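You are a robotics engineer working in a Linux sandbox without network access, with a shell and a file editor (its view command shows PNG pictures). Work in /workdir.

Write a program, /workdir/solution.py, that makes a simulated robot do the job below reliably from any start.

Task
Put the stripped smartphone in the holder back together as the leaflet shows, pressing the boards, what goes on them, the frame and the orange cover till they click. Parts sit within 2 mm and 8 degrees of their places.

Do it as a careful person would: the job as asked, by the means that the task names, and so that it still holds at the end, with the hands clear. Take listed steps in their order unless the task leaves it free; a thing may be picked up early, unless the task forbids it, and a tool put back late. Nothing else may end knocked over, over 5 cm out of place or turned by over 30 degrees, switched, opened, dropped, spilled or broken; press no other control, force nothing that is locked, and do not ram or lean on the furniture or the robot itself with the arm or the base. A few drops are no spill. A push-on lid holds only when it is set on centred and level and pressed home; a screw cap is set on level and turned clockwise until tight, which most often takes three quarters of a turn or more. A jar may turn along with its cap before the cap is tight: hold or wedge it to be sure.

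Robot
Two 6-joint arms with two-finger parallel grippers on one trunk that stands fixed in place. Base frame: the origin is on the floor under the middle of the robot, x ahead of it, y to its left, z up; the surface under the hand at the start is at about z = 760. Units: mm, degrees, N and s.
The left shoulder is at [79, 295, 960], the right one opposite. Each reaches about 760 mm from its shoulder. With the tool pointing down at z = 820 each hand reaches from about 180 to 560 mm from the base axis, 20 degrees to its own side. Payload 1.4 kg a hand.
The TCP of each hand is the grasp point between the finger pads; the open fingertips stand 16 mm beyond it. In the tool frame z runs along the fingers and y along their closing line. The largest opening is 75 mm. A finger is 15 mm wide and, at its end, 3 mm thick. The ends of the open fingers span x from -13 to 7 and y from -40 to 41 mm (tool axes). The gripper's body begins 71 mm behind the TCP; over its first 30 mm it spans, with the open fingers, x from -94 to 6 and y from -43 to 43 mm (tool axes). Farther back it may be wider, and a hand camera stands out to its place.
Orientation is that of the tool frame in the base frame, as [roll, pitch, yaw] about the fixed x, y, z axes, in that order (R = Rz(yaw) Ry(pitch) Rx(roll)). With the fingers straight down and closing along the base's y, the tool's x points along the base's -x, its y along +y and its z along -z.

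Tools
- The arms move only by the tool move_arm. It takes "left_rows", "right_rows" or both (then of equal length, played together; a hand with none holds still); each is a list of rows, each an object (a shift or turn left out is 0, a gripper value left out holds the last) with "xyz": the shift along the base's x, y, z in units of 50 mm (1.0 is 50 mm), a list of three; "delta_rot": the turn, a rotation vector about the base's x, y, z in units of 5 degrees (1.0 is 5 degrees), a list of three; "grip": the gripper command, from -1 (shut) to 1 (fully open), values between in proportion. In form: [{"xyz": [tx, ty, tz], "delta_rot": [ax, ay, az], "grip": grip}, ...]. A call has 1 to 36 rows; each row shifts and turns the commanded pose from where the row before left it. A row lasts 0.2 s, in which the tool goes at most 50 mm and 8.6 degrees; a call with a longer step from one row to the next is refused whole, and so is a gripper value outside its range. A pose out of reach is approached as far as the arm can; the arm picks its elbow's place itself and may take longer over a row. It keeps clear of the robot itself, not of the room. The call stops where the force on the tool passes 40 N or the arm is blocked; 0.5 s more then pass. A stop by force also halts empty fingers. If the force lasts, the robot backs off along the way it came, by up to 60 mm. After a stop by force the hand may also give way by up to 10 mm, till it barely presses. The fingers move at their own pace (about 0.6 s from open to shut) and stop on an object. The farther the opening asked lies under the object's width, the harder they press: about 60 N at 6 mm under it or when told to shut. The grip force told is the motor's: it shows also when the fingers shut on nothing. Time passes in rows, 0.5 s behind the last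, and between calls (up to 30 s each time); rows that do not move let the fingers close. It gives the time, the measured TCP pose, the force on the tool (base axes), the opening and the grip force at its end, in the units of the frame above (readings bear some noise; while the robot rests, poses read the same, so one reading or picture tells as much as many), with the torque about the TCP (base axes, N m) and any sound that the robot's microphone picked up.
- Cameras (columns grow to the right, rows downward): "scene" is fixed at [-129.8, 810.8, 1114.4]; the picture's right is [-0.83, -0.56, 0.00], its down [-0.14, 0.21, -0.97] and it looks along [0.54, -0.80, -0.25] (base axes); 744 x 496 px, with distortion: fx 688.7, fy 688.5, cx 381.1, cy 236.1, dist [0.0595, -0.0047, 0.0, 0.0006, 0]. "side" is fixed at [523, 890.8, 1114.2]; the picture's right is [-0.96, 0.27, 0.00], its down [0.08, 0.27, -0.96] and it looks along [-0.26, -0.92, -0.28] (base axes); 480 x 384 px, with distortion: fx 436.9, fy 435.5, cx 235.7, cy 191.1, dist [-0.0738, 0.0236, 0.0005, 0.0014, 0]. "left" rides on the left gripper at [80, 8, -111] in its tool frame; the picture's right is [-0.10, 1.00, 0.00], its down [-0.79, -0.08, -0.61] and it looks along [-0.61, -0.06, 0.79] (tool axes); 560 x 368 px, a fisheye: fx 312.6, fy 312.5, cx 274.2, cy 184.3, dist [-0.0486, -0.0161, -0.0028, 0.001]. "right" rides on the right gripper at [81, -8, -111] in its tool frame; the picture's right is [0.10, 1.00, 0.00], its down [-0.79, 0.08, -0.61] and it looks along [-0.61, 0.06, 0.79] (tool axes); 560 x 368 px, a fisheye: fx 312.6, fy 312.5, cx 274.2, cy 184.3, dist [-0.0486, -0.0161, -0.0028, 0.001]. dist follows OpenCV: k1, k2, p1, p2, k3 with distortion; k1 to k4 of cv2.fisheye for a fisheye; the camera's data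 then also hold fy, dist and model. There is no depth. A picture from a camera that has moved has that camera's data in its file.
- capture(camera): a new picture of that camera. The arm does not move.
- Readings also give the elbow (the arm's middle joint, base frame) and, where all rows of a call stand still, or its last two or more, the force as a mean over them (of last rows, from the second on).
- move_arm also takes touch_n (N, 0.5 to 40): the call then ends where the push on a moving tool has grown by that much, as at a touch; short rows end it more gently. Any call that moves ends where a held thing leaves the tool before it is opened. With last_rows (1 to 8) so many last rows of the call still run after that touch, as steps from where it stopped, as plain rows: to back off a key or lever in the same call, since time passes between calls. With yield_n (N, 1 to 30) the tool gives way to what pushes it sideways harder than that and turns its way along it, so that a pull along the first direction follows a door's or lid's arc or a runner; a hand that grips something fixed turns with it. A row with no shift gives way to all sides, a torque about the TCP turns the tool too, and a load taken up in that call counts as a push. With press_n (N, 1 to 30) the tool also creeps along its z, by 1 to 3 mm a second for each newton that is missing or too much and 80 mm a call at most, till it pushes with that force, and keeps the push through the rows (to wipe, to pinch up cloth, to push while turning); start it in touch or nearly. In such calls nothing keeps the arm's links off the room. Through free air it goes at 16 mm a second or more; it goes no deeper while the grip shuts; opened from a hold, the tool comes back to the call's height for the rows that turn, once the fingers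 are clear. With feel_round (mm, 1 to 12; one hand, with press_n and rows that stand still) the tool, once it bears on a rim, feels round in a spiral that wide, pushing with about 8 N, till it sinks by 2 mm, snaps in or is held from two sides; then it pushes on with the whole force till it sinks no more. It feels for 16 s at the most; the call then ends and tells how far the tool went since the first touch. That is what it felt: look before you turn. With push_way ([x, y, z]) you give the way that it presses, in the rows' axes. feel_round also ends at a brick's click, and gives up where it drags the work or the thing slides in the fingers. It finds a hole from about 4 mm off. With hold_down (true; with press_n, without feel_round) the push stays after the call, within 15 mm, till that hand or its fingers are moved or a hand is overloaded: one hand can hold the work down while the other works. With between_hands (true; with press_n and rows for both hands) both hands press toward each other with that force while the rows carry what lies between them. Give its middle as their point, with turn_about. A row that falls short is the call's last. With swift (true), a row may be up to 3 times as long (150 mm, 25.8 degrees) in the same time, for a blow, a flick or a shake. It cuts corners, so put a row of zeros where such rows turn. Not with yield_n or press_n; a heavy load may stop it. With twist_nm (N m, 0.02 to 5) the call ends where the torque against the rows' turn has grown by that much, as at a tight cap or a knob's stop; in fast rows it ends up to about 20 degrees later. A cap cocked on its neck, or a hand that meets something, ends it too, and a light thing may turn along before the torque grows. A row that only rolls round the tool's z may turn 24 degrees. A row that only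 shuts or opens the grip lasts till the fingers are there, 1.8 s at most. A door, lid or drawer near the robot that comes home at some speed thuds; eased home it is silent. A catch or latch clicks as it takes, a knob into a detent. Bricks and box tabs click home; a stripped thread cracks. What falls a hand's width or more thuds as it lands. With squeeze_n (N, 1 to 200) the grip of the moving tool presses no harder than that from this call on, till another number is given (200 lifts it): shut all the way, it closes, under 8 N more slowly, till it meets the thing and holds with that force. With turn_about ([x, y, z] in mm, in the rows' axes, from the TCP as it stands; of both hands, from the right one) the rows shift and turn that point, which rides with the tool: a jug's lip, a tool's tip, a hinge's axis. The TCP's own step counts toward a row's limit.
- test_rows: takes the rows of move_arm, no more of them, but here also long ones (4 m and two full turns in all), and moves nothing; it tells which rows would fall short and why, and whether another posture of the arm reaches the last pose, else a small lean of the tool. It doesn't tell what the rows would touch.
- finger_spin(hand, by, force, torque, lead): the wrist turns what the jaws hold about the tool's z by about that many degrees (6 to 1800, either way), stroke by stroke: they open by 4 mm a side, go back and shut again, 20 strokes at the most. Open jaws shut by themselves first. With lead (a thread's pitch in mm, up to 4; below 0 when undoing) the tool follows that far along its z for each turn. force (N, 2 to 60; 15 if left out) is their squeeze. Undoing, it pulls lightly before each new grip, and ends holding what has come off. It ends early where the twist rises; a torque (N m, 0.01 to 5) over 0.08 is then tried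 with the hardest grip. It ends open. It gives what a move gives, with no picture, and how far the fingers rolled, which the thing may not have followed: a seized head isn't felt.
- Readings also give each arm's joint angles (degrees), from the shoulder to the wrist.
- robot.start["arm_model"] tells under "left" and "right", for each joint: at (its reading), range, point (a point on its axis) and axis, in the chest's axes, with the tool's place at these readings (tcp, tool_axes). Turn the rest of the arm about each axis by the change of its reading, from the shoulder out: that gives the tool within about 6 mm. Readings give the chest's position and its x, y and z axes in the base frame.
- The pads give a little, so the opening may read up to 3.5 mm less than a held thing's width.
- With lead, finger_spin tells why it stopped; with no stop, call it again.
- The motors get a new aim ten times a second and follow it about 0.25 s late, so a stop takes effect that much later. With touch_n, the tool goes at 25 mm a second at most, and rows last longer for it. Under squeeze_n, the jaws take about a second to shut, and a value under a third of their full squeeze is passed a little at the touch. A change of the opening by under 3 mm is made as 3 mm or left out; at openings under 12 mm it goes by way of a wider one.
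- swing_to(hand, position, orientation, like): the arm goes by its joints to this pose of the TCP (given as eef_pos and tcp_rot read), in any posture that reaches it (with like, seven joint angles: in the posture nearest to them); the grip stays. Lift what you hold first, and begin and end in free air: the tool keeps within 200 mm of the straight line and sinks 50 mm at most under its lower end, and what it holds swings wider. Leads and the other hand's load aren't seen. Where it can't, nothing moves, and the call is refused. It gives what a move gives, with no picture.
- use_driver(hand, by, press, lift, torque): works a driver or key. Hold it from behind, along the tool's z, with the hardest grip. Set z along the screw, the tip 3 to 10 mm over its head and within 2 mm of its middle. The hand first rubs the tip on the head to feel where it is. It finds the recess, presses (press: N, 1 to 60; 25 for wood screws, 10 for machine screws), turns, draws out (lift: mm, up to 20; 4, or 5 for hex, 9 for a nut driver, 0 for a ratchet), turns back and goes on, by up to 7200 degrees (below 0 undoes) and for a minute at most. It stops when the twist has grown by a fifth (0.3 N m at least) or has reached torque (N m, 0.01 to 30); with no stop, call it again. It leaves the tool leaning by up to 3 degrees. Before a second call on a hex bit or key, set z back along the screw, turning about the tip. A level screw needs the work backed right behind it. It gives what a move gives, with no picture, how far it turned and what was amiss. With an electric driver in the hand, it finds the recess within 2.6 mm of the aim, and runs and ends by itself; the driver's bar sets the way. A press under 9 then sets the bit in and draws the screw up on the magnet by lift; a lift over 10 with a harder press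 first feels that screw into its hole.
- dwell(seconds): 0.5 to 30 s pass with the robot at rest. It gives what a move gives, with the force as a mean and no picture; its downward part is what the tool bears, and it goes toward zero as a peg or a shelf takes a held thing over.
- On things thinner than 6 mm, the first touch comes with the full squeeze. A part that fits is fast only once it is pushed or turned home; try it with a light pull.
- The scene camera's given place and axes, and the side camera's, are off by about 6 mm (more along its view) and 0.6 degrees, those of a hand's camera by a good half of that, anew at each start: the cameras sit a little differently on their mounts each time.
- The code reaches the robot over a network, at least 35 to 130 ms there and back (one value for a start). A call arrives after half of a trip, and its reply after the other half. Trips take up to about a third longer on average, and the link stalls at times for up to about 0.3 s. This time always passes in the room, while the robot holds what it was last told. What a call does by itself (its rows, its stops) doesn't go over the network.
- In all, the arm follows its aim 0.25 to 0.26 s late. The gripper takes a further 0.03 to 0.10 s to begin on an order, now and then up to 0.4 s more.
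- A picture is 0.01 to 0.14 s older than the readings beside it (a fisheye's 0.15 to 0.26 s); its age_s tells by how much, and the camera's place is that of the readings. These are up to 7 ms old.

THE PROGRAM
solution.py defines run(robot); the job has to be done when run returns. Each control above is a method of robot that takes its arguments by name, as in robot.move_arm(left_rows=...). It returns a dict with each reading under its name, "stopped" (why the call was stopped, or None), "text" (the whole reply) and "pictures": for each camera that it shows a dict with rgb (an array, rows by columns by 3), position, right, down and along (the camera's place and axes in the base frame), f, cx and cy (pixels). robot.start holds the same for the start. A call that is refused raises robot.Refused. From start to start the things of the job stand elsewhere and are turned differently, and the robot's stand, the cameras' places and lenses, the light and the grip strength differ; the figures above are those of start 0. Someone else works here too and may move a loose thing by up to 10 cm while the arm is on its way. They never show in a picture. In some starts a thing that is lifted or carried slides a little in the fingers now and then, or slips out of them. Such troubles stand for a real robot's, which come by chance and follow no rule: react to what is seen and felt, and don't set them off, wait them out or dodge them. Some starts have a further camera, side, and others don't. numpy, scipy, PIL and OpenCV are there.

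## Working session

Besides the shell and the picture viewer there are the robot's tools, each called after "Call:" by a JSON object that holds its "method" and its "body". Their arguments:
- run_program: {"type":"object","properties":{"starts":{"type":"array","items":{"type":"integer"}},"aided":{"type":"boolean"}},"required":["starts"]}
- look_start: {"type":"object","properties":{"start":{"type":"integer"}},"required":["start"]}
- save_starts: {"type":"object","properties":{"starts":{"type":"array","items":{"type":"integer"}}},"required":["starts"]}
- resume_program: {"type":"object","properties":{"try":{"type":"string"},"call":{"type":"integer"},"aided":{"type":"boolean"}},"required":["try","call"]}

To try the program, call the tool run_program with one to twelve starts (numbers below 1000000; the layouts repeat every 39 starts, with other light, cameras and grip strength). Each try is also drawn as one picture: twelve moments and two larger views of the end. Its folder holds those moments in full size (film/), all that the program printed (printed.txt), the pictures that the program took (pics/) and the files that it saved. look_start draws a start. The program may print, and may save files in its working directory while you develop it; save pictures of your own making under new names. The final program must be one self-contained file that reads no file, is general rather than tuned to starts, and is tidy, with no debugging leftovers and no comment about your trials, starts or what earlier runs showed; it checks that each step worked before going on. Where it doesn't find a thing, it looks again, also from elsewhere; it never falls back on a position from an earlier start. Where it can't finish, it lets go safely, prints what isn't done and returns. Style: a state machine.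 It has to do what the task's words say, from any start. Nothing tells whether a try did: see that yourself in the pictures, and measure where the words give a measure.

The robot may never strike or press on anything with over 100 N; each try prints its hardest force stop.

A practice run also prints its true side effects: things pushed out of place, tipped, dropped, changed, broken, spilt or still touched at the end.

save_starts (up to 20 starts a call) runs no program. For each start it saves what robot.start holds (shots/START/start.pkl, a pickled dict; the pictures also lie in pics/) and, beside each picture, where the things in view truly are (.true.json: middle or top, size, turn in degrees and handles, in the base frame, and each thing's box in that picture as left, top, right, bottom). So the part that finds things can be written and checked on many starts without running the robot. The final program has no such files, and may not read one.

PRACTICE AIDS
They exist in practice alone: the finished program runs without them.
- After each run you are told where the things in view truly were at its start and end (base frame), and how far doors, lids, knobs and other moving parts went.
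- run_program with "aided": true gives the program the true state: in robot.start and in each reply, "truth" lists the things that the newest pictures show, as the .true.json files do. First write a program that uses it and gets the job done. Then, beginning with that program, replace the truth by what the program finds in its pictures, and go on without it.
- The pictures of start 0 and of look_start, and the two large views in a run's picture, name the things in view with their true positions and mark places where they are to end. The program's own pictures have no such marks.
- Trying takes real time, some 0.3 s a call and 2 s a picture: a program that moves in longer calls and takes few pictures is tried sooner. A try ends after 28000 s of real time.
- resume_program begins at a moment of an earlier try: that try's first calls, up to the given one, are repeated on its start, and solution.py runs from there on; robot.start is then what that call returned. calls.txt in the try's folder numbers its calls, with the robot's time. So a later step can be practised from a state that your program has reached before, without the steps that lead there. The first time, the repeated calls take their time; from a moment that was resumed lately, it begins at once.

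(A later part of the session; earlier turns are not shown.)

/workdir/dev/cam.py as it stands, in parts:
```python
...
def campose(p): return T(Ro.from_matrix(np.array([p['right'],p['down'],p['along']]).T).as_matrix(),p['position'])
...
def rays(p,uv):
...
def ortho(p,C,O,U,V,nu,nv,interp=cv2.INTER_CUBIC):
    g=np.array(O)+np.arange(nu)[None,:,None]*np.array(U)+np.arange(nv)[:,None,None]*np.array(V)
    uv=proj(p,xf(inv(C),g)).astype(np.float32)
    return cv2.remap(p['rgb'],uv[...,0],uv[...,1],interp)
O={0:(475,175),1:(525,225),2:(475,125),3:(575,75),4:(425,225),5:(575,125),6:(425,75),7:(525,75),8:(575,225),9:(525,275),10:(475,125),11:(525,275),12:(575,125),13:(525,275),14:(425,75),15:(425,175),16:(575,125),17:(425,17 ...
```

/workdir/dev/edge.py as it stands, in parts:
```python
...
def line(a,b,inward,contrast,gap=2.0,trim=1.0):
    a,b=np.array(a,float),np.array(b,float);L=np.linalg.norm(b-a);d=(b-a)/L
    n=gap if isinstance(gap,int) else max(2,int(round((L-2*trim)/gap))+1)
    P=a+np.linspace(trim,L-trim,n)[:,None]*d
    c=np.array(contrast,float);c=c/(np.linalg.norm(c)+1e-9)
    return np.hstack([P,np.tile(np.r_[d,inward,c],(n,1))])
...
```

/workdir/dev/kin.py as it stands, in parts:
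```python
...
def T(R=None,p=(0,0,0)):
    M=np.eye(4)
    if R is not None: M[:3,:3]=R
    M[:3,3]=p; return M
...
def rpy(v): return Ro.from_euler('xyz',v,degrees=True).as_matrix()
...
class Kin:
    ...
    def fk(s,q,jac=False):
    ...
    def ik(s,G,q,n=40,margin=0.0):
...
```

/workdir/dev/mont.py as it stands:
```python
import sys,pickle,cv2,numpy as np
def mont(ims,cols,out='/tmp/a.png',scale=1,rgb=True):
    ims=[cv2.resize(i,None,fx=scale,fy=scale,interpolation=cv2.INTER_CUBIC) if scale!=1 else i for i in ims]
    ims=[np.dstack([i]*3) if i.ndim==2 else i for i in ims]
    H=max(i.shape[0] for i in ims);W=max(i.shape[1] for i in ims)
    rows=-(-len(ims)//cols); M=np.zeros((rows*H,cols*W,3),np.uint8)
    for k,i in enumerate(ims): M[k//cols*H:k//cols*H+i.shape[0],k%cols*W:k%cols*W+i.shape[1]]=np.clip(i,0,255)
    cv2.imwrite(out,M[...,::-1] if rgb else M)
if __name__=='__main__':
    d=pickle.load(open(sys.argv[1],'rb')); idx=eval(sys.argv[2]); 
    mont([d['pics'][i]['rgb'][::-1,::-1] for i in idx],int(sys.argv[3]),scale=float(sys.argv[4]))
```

```bash
cd /workdir/dev; cat > fuse.py <<'E'
from edge import *
from mont import mont
import pickle
def stack(V,x0,x1,y0,y1,z,s,maxang=50):
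    nu,nv=int((y1-y0)/s),int((x1-x0)/s);ims=[];W=[]
    for v in V:
        C=inv(v['M']);c=C[:3,3]-[(x0+x1)/2,(y0+y1)/2,z]
        if c[2]/np.linalg.norm(c)<np.cos(np.radians(maxang)): continue
        a=(C,[x1,y1,z],[0,-s,0],[-s,0,0],nu,nv)
        m=ortho(dict(v['p'],rgb=v['free'].astype(np.uint8)),*a,cv2.INTER_NEAREST)>0
        if m.mean()<0.3: continue
        im=ortho(v['p'],*a).astype(np.float32);im[~m]=np.nan;ims.append(im)
    return np.array(ims)
def consist(ims):
    g=np.log(ims.sum(3)+30);m=np.isfinite(g);g0=np.where(m,g,0).astype(np.float32)
    h=np.array([a-cv2.GaussianBlur(a,(0,0),4)/(cv2.GaussianBlur(b.astype(np.float32),(0,0),4)+1e-6) for a,b in zip(g0,m)]);h[~m]=np.nan
    return np.nanmean(np.nanmean(h,0)**2)/np.nanmean(h**2)
def grid(im,x1,y1,s,g=5):
    im=np.clip(im,0,255).astype(np.uint8).copy()
    for k in range(int(np.ceil((y1-im.shape[1]*s)/g)),int(y1//g)+1):
        u=int(round((y1-k*g)/s)); cv2.line(im,(u,0),(u,8),(255,0,0)); cv2.putText(im,str(k*g),(u-10,20),0,0.35,(255,255,0))
    for k in range(int(np.ceil((x1-im.shape[0]*s)/g)),int(x1//g)+1):
        u=int(round((x1-k*g)/s)); cv2.line(im,(0,u),(8,u),(255,0,0)); cv2.putText(im,str(k*g),(10,u+4),0,0.35,(255,255,0))
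    return im
def sharp(im,sg,a=1.0): im=np.nan_to_num(im).astype(np.float32); return im+a*(im-cv2.GaussianBlur(im,(0,0),sg))
if __name__=='__main__':
    import warnings;warnings.simplefilter('ignore')
    par,V=pickle.load(open('ba.pkl','rb'));V=[v for v in V if v['res']<0.2]
    for nm,box in (('logic',(-8,45,125,163)),('chg',(20,52,-160,-132))):
        print(nm,[(z,round(float(consist(stack(V,*box,z,0.3,60))),3)) for z in np.arange(-14,-5,1.)])
E
python3 fuse.py
```

```text
logic [(np.float64(-14.0), 0.183), (np.float64(-13.0), 0.244), (np.float64(-12.0), 0.347), (np.float64(-11.0), 0.456), (np.float64(-10.0), 0.519), (np.float64(-9.0), 0.476), (np.float64(-8.0), 0.36), (np.float64(-7.0), 0.254), (np.float64(-6.0), 0.187)]
chg [(np.float64(-14.0), 0.308), (np.float64(-13.0), 0.389), (np.float64(-12.0), 0.453), (np.float64(-11.0), 0.508), (np.float64(-10.0), 0.567), (np.float64(-9.0), 0.585), (np.float64(-8.0), 0.529), (np.float64(-7.0), 0.439), (np.float64(-6.0), 0.334)]
```

```bash
cd /workdir/dev; python3 - <<'E' 2>/dev/null
from fuse import *
par,V=pickle.load(open('ba.pkl','rb'));V=[v for v in V if v['res']<0.2]
s=0.1
ims=[]
for box,z in (((-14,50,120,166),-9.8),((4,68,-168,-122),-9.5)):
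    S=stack(V,*box,z,s,50);print(len(S))
    S=S/np.nanmedian(S,axis=(1,2,3),keepdims=True)*100
    ims.append(grid(sharp(np.nanmedian(S,0),6,1.5),box[1],box[3],s))
mont(ims,2,scale=1.3)
E
```

```text
27
12
```

View /tmp/a.png

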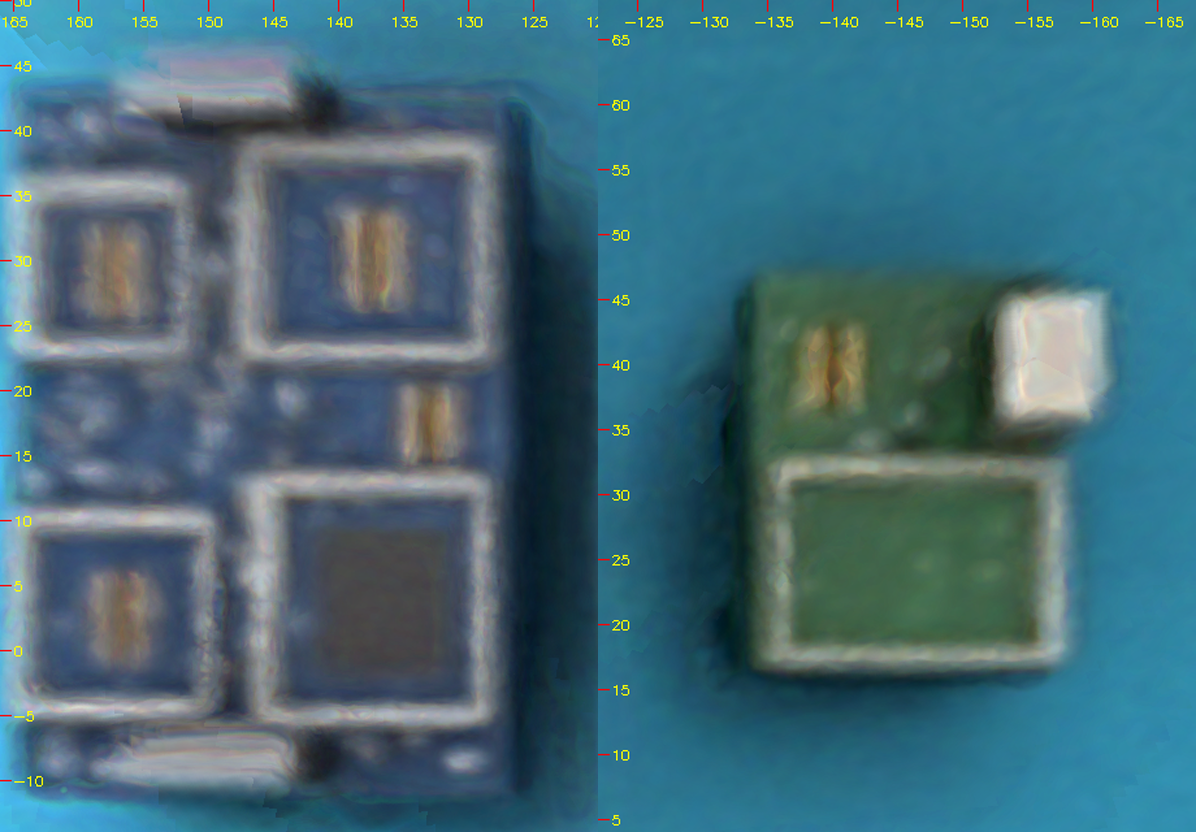

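```bash
cd /workdir/dev; python3 - <<'E' 2>/dev/null
from fuse import *
par,V=pickle.load(open('ba.pkl','rb'));V=[v for v in V if v['res']<0.2]
k=0.9285
# holder frame: origin at the holder's middle, z absolute (mat top 766)
for v in V:
    v['M'][:3,3]*=k; v['M']=v['M']@T(None,(0,0,-785.9))
pickle.dump(V,open('views.pkl','wb'))
s=0.09
ims=[]
for box in ((-33,33,10,75),(-33,33,-75,-10)):
    print([(z,round(float(consist(stack(V,-25,25,*((48,68) if box[2]>0 else (-66,-42)),z,0.3,60))),3)) for z in (785,785.5,786,786.5,787,787.5,788)])
    S=stack(V,*box,787,s,38);print(len(S))
    S=S/np.nanmedian(S,axis=(1,2,3),keepdims=True)*120
    ims.append(grid(sharp(np.nanmedian(S,0),6,1.5),box[1],box[3],s))
mont(ims,2,scale=1.1)
E
```

```text
[(785, 0.247), (785.5, 0.348), (786, 0.446), (786.5, 0.493), (787, 0.496), (787.5, 0.489), (788, 0.478)]
40
[(785, 0.144), (785.5, 0.205), (786, 0.286), (786.5, 0.343), (787, 0.365), (787.5, 0.386), (788, 0.417)]
28
```

View /tmp/a.png

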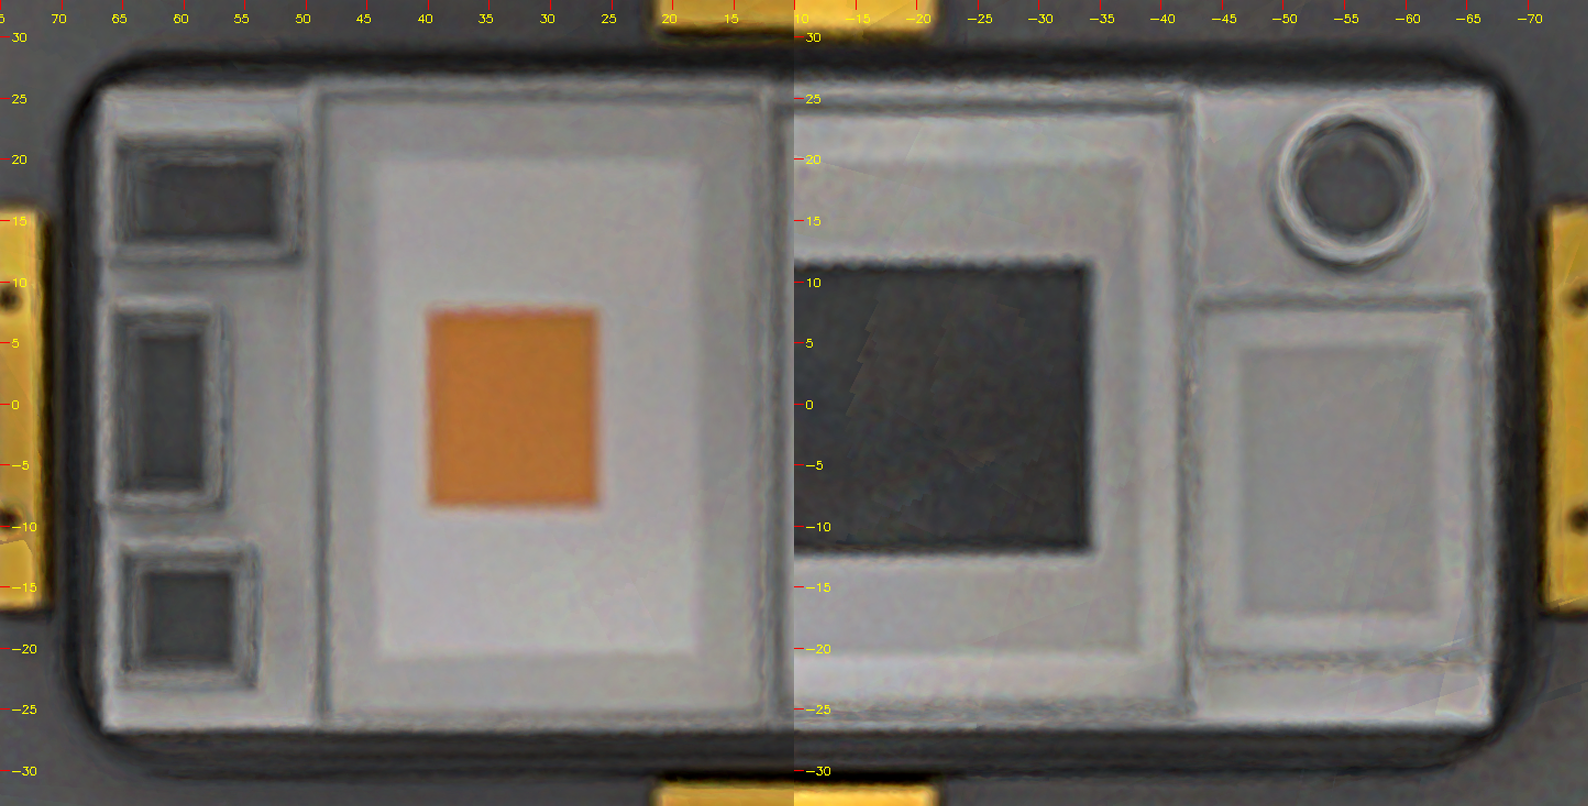

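```bash
cd /workdir
cd dev; python3 - <<'E' 2>/dev/null
from fuse import *
d=pickle.load(open('../runs/009_start4/x.pkl','rb'))['pics']
ims=[]
for p in [pickle.load(open(f'../shots/{s}/start.pkl','rb'))['pictures'][h] for s,h in((2,'right'),(4,'left'))]:
    ims.append(255*(p['rgb'][110:250,160:390]/255.)**0.6)
ims+= [255*(d[i]['rgb'][110:250,160:390]/255.)**0.6 for i in (2,5)]
mont(ims,2,scale=3.4)
E
```

```text
(no output)
```

View /tmp/a.png

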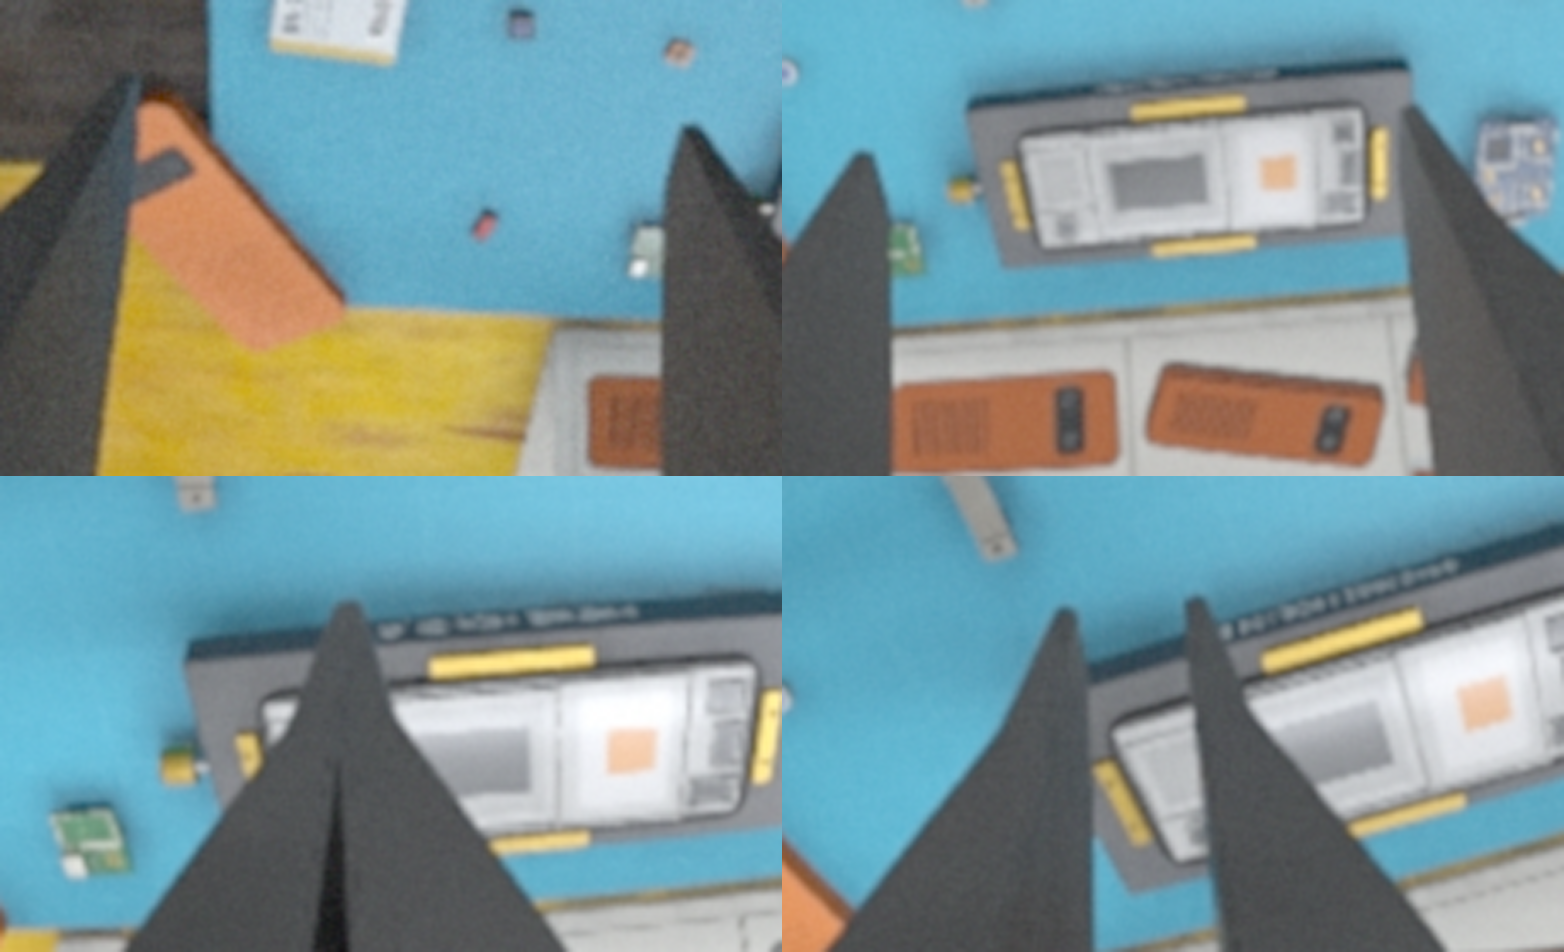

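```bash
cd /workdir/dev; cat > truth.py <<'E'
import json,glob,numpy as np
from cam import O
def truth(s):
    s%=39;D={}
    for f in glob.glob(f'/workdir/shots/{s}/pics/*.true.json'):
        for t in json.load(open(f))['things']:
            D[t['name']]=dict(t,w=np.array(t['centre'])-[O[s][0]-15,O[s][1]-135,766])
    return D
if __name__=='__main__':
    TT=[truth(s) for s in range(39)]
    for n in TT[0]:
        W=np.array([t[n]['w'] for t in TT]);B=np.array([t[n]['centre'] for t in TT])
        if W[:,0].std()<1: continue
        d=np.minimum(np.hypot(B[:,0]-60,B[:,1]-300),np.hypot(B[:,0]-60,B[:,1]+300))
        print(n,'x',W[:,0].min(),W[:,0].max(),'y',W[:,1].min(),W[:,1].max(),'reach',np.sort(d)[[0,-3,-2,-1]].round())
        print('    odd',[(s,*t[n]['w'].astype(int).tolist(),int(t[n]['yaw']),t[n]['tilt']) for s,t in enumerate(TT) if t[n]['tilt'] or t[n]['w'][2]<2])
        print('    far',[(s,*t[n]['w'][:2].astype(int).tolist()) for s,t in enumerate(TT) if t[n]['w'][0]>40 and abs(t[n]['w'][1])<240])
    def corners(t):
        a=np.radians(t['yaw']);R=np.array([[np.cos(a),-np.sin(a)],[np.sin(a),np.cos(a)]]);u=np.linspace(-.5,.5,41)
        p=np.vstack([np.c_[u,u*0+k] for k in(-.5,.5)]+[np.c_[u*0+k,u] for k in(-.5,.5)])*t['size'][:2]
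        return p@R.T+t['w'][:2]
    G=[]
    for s,t in enumerate(TT):
        t=dict(t,holder=dict(yaw=0,size=[80,177],w=np.zeros(3)));N=list(t);C={n:corners(t[n]) for n in N}
        for i,a in enumerate(N):
            for b in N[:i]:
                d=np.linalg.norm(C[a][:,None]-C[b][None],axis=2).min()
                if d<6: G.append((round(float(d),1),s,a[:6],b[:6]))
    print(sorted(G))
E
python3 truth.py
```

```text
earpiece x -208.0 70.0 y -270.0 298.0 reach [208. 569. 579. 587.]
    odd [(37, -200, 216, -3, -62, 0), (38, -208, -145, -3, -24, 180)]
    far [(1, 68, -67), (7, 65, 118), (9, 66, -102), (13, 65, 90), (23, 70, -161), (29, 61, -162)]
selfie camera x -203.0 70.0 y -243.0 292.0 reach [201. 585. 605. 639.]
    odd [(12, -203, -64, -3, 37, 0), (14, -194, 167, 0, 55, 44), (20, -200, -105, -3, 84, 0), (26, -198, -109, -3, 105, 0)]
    far [(1, 70, 46), (6, 46, 135), (21, 57, -8), (24, 67, 78), (25, 64, 30), (32, 42, -195), (33, 56, -187), (36, 50, 231), (38, 69, 107)]
headphone module x -205.0 67.0 y -245.0 341.0 reach [164. 568. 574. 610.]
    odd [(6, -198, 22, -2, 90, 90), (22, -199, 183, -2, -69, 90), (24, 6, 341, -2, 19, 90), (32, -205, -49, -3, -156, 0), (33, -195, 194, 0, 0, 36), (35, -199, 218, -3, 47, 0)]
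    far [(9, 55, 228), (11, 67, -76), (36, 48, -170)]
vibration motor x -202.0 83.0 y -275.0 291.0 reach [208. 572. 582. 586.]
    odd [(9, -200, 144, -3, -26, 0), (15, -193, -178, -1, 89, 90), (18, 83, -231, -1, 89, 90), (26, -202, 76, -3, -109, 0)]
    far [(3, 62, -90), (16, 44, -237), (18, 83, -231), (24, 45, 136)]
slim battery x -182.0 69.0 y -280.0 130.0 reach [188. 484. 582. 583.]
    odd []
    far [(19, 69, -218)]
main camera x -203.0 72.0 y -192.0 343.0 reach [279. 516. 582. 622.]
    odd [(0, -8, 336, 0, 7, 37), (2, -195, 94, 1, 83, 43), (15, 19, 343, -3, 137, 0), (22, -203, -69, -3, -124, 0), (24, -200, -122, -3, 169, 0), (26, -60, 338, 0, -18, 90)]
    far [(11, 56, 203), (35, 59, 59)]
wide camera x -204.0 76.0 y -211.0 326.0 reach [183. 580. 589. 599.]
    odd [(11, -204, 211, -1, 120, 90), (29, -201, 46, -1, -7, 90)]
    far [(7, 64, 28), (13, 59, -25), (14, 64, 11), (19, 63, 86)]
loudspeaker x -202.0 68.0 y -334.0 195.0 reach [215. 508. 514. 533.]
    odd [(3, -197, 29, 0, 165, 21), (5, -202, -128, -3, -28, 0), (20, -48, -334, 1, 155, 30)]
    far [(0, 68, 135), (1, 59, -231), (10, 58, 128), (13, 56, 115), (14, 51, 134), (17, 45, 123)]
link strip x -199.0 78.0 y -344.0 224.0 reach [209. 485. 512. 529.]
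    odd [(4, -21, -344, -3, -16, 0), (8, -193, -45, 0, 103, 5), (12, -185, -193, 0, 144, 5), (13, -155, -7, 4, -125, 32), (15, -178, 12, 0, 134, 5), (20, -181, -25, 0, -141, 5), (21, 78, -259, 0, -121, 5), (27, -178, -20, 0, -56, 8), (30, -164, 219, 0, -155, 5), (32, -192, -103, 0, -126, 5), (33, -199, -136, -3, -90, 0), (35, -168, -25, 0, 12, 5)]
    far []
mid frame x -149.0 60.0 y 216.0 336.0 reach [219. 534. 535. 574.]
    odd [(7, 38, 331, 4, 180, 6), (9, 60, 318, 3, -25, 6), (29, -12, 336, 5, -15, 7), (34, -28, 334, 5, -108, 5)]
    far []
rear cover x -121.0 82.0 y -334.0 -222.0 reach [279. 551. 609. 642.]
    odd [(2, 36, -332, 3, 36, 6), (12, 27, -331, 5, 67, 5), (19, 28, -316, 4, -177, 6), (27, 67, -301, 2, -127, 6), (31, 82, -230, 5, 3, 5), (37, 4, -334, 5, 118, 5)]
    far [(31, 82, -230)]
[(0.0, 24, 'logic ', 'vibrat'), (0.1, 18, 'link s', 'chargi'), (0.1, 19, 'connec', 'loudsp'), (0.2, 13, 'link s', 'sim re'), (0.2, 14, 'loudsp', 'logic '), (0.3, 6, 'logic ', 'selfie'), (0.3, 17, 'loudsp', 'logic '), (0.7, 12, 'sim re', 'vibrat'), (1.0, 5, 'shield', 'earpie'), (1.2, 2, 'connec', 'link s'), (1.3, 15, 'loudsp', 'logic '), (1.4, 5, 'logic ', 'headph'), (1.4, 24, 'link s', 'shield'), (1.8, 22, 'connec', 'link s'), (3.3, 37, 'connec', 'vibrat'), (3.4, 12, 'shield', 'headph'), (3.5, 15, 'connec', 'selfie'), (3.6, 23, 'loudsp', 'shield'), (4.8, 2, 'loudsp', 'shield'), (5.9, 1, 'connec', 'headph')]
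```

```bash
cd /workdir/dev; cat > dyn2.py <<'E'
from kin import *
import pickle,sys
np.set_printoptions(precision=2,suppress=True,linewidth=200)
for s in (4,17,6):
    d=pickle.load(open(f'../runs/008_start{s}/x.pkl','rb'));k=Kin(d['start'],'left')
    Ee=[];Tq=[]
    for l in d['log']:
        r=l['r'];q=np.radians(np.array(r['left_joint angles'])[J]);M=T(rpy(r['left_tcp_rot']),r['left_eef_pos'])
        qm,_=k.ik(M,q);qc,_=k.ik(l['cmd'],q);_,Jm,_=k.fk(qm,True)
        Ee.append(qm-qc);Tq.append(Jm[:3].T@r['left_force']/1000+Jm[3:].T@r['left_ft_torque'])
    Ee=np.array(Ee);Tq=np.array(Tq)
    for j in range(6):
        A=np.c_[Ee[:,j],np.ones(len(Ee))];c=np.linalg.lstsq(A,Tq[:,j],rcond=None)[0]
        print(s,j,'kp %.1f off %.2f res %.3f std %.3f'%(c[0],c[1],(A@c-Tq[:,j]).std(),Tq[:,j].std()))
    if s==4: print(np.c_[np.degrees(Ee[:,1:4]),Tq[:,1:4]][:49:2])
E
python3 dyn2.py
```

```text
4 0 kp 25.4 off -0.03 res 0.197 std 0.219
4 1 kp 17.4 off 0.07 res 0.341 std 0.381
4 2 kp 36.4 off -0.02 res 0.693 std 0.733
4 3 kp 12.5 off 0.01 res 0.495 std 0.502
4 4 kp -1.8 off 0.00 res 0.099 std 0.100
4 5 kp 5.1 off -0.01 res 0.049 std 0.056
[[-0.42 -1.03  0.89 -0.09  0.31  0.35]
 [-0.6  -0.48  0.05 -0.38 -0.62 -0.35]
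 [-0.65 -0.46 -0.11  0.07  0.26  0.18]
 [-0.69 -0.1  -0.26 -0.15  0.23  0.32]
 [-0.74  0.07 -0.43  0.03  0.47  0.37]
 [-0.83  0.34 -0.5  -0.21  0.65  0.7 ]
 [-0.74  0.08 -0.5  -0.24 -0.11  0.07]
 [-0.44  0.32  0.19  0.58  0.9   0.45]
 [-0.17  0.52  0.45  0.43  0.68  0.34]
 [ 0.04  0.49  0.57  0.25  0.56  0.33]
 [ 0.35  0.35  0.66  0.09  0.26  0.21]
 [ 0.49  0.67  0.1   0.26  0.01 -0.1 ]
 [ 0.64  0.44  0.1  -0.09 -0.54 -0.41]
 [ 0.86  0.35  0.42  0.89  1.15  0.49]
 [ 0.78  0.23  0.55 -0.04 -1.11 -0.94]
 [ 0.53  0.31  0.1   0.13  0.1   0.03]
 [ 0.78  0.45  0.46  0.37  0.22 -0.01]
 [ 0.81  0.49  0.45  0.65  0.75  0.33]
 [ 0.7   0.59  0.1  -0.15 -1.28 -1.07]
 [ 0.52  0.27 -0.22  0.49  0.35  0.01]
 [ 0.32  0.    0.08  0.44  0.66  0.31]
 [ 0.14 -0.28 -0.21 -0.29 -0.35 -0.15]
 [-0.16 -0.12 -0.32 -0.09  0.22  0.22]
 [-0.38 -0.08 -0.37 -0.02 -0.04 -0.06]
 [-0.63 -0.17 -0.62 -0.61 -0.7  -0.25]]
17 0 kp 31.2 off -0.08 res 0.215 std 0.257
17 1 kp 15.4 off 0.02 res 0.372 std 0.404
17 2 kp 53.8 off -0.01 res 0.729 std 0.788
17 3 kp 3.9 off -0.06 res 0.514 std 0.514
17 4 kp -5.3 off 0.02 res 0.111 std 0.117
17 5 kp 6.4 off -0.02 res 0.058 std 0.067
6 0 kp 33.2 off -0.03 res 0.182 std 0.225
6 1 kp 20.1 off -0.03 res 0.350 std 0.407
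6 2 kp 57.9 off 0.17 res 0.692 std 0.780
6 3 kp -2.3 off -0.02 res 0.511 std 0.512
6 4 kp -4.6 off 0.00 res 0.098 std 0.102
6 5 kp 7.2 off -0.01 res 0.055 std 0.068
```

```bash
cd /workdir/dev; python3 - <<'E' 2>/dev/null
from fuse import *
ims=[]
for s,z in ((19,763),(22,763)):
    p=pickle.load(open(f'../shots/{s}/start.pkl','rb'))['pictures']['scene'];h=np.array([O[s][0]-15,O[s][1]-135,0])
    im=ortho(p,campose(p),h+[300,700,z],[0,-1,0],[-1,0,0],1400,620)
    ims.append(grid(255*(im/255.)**0.7,300,700,1,50))
mont(ims,1)
def ray(s,uv,c='scene'):
    p=pickle.load(open(f'../shots/{s}/start.pkl','rb'))['pictures'][c];C=campose(p)
    return C[:3,3],C[:3,:3]@rays(p,np.array([uv]))[0]
for n,obs in [('slabTL',[(0,(336,410)),(4,(343,450)),(5,(671,269)),(1,(499,95))]),('slabTR',[(0,(630,208)),(5,(244,107)),(1,(36,262))])]:
    r=[ray(*o) for o in obs]; print(n,tri([a for a,b in r],[b for a,b in r]).round())
E
```

```text
slabTL [165. 435. 848.]
slabTR [ 169. -419.  863.]
```

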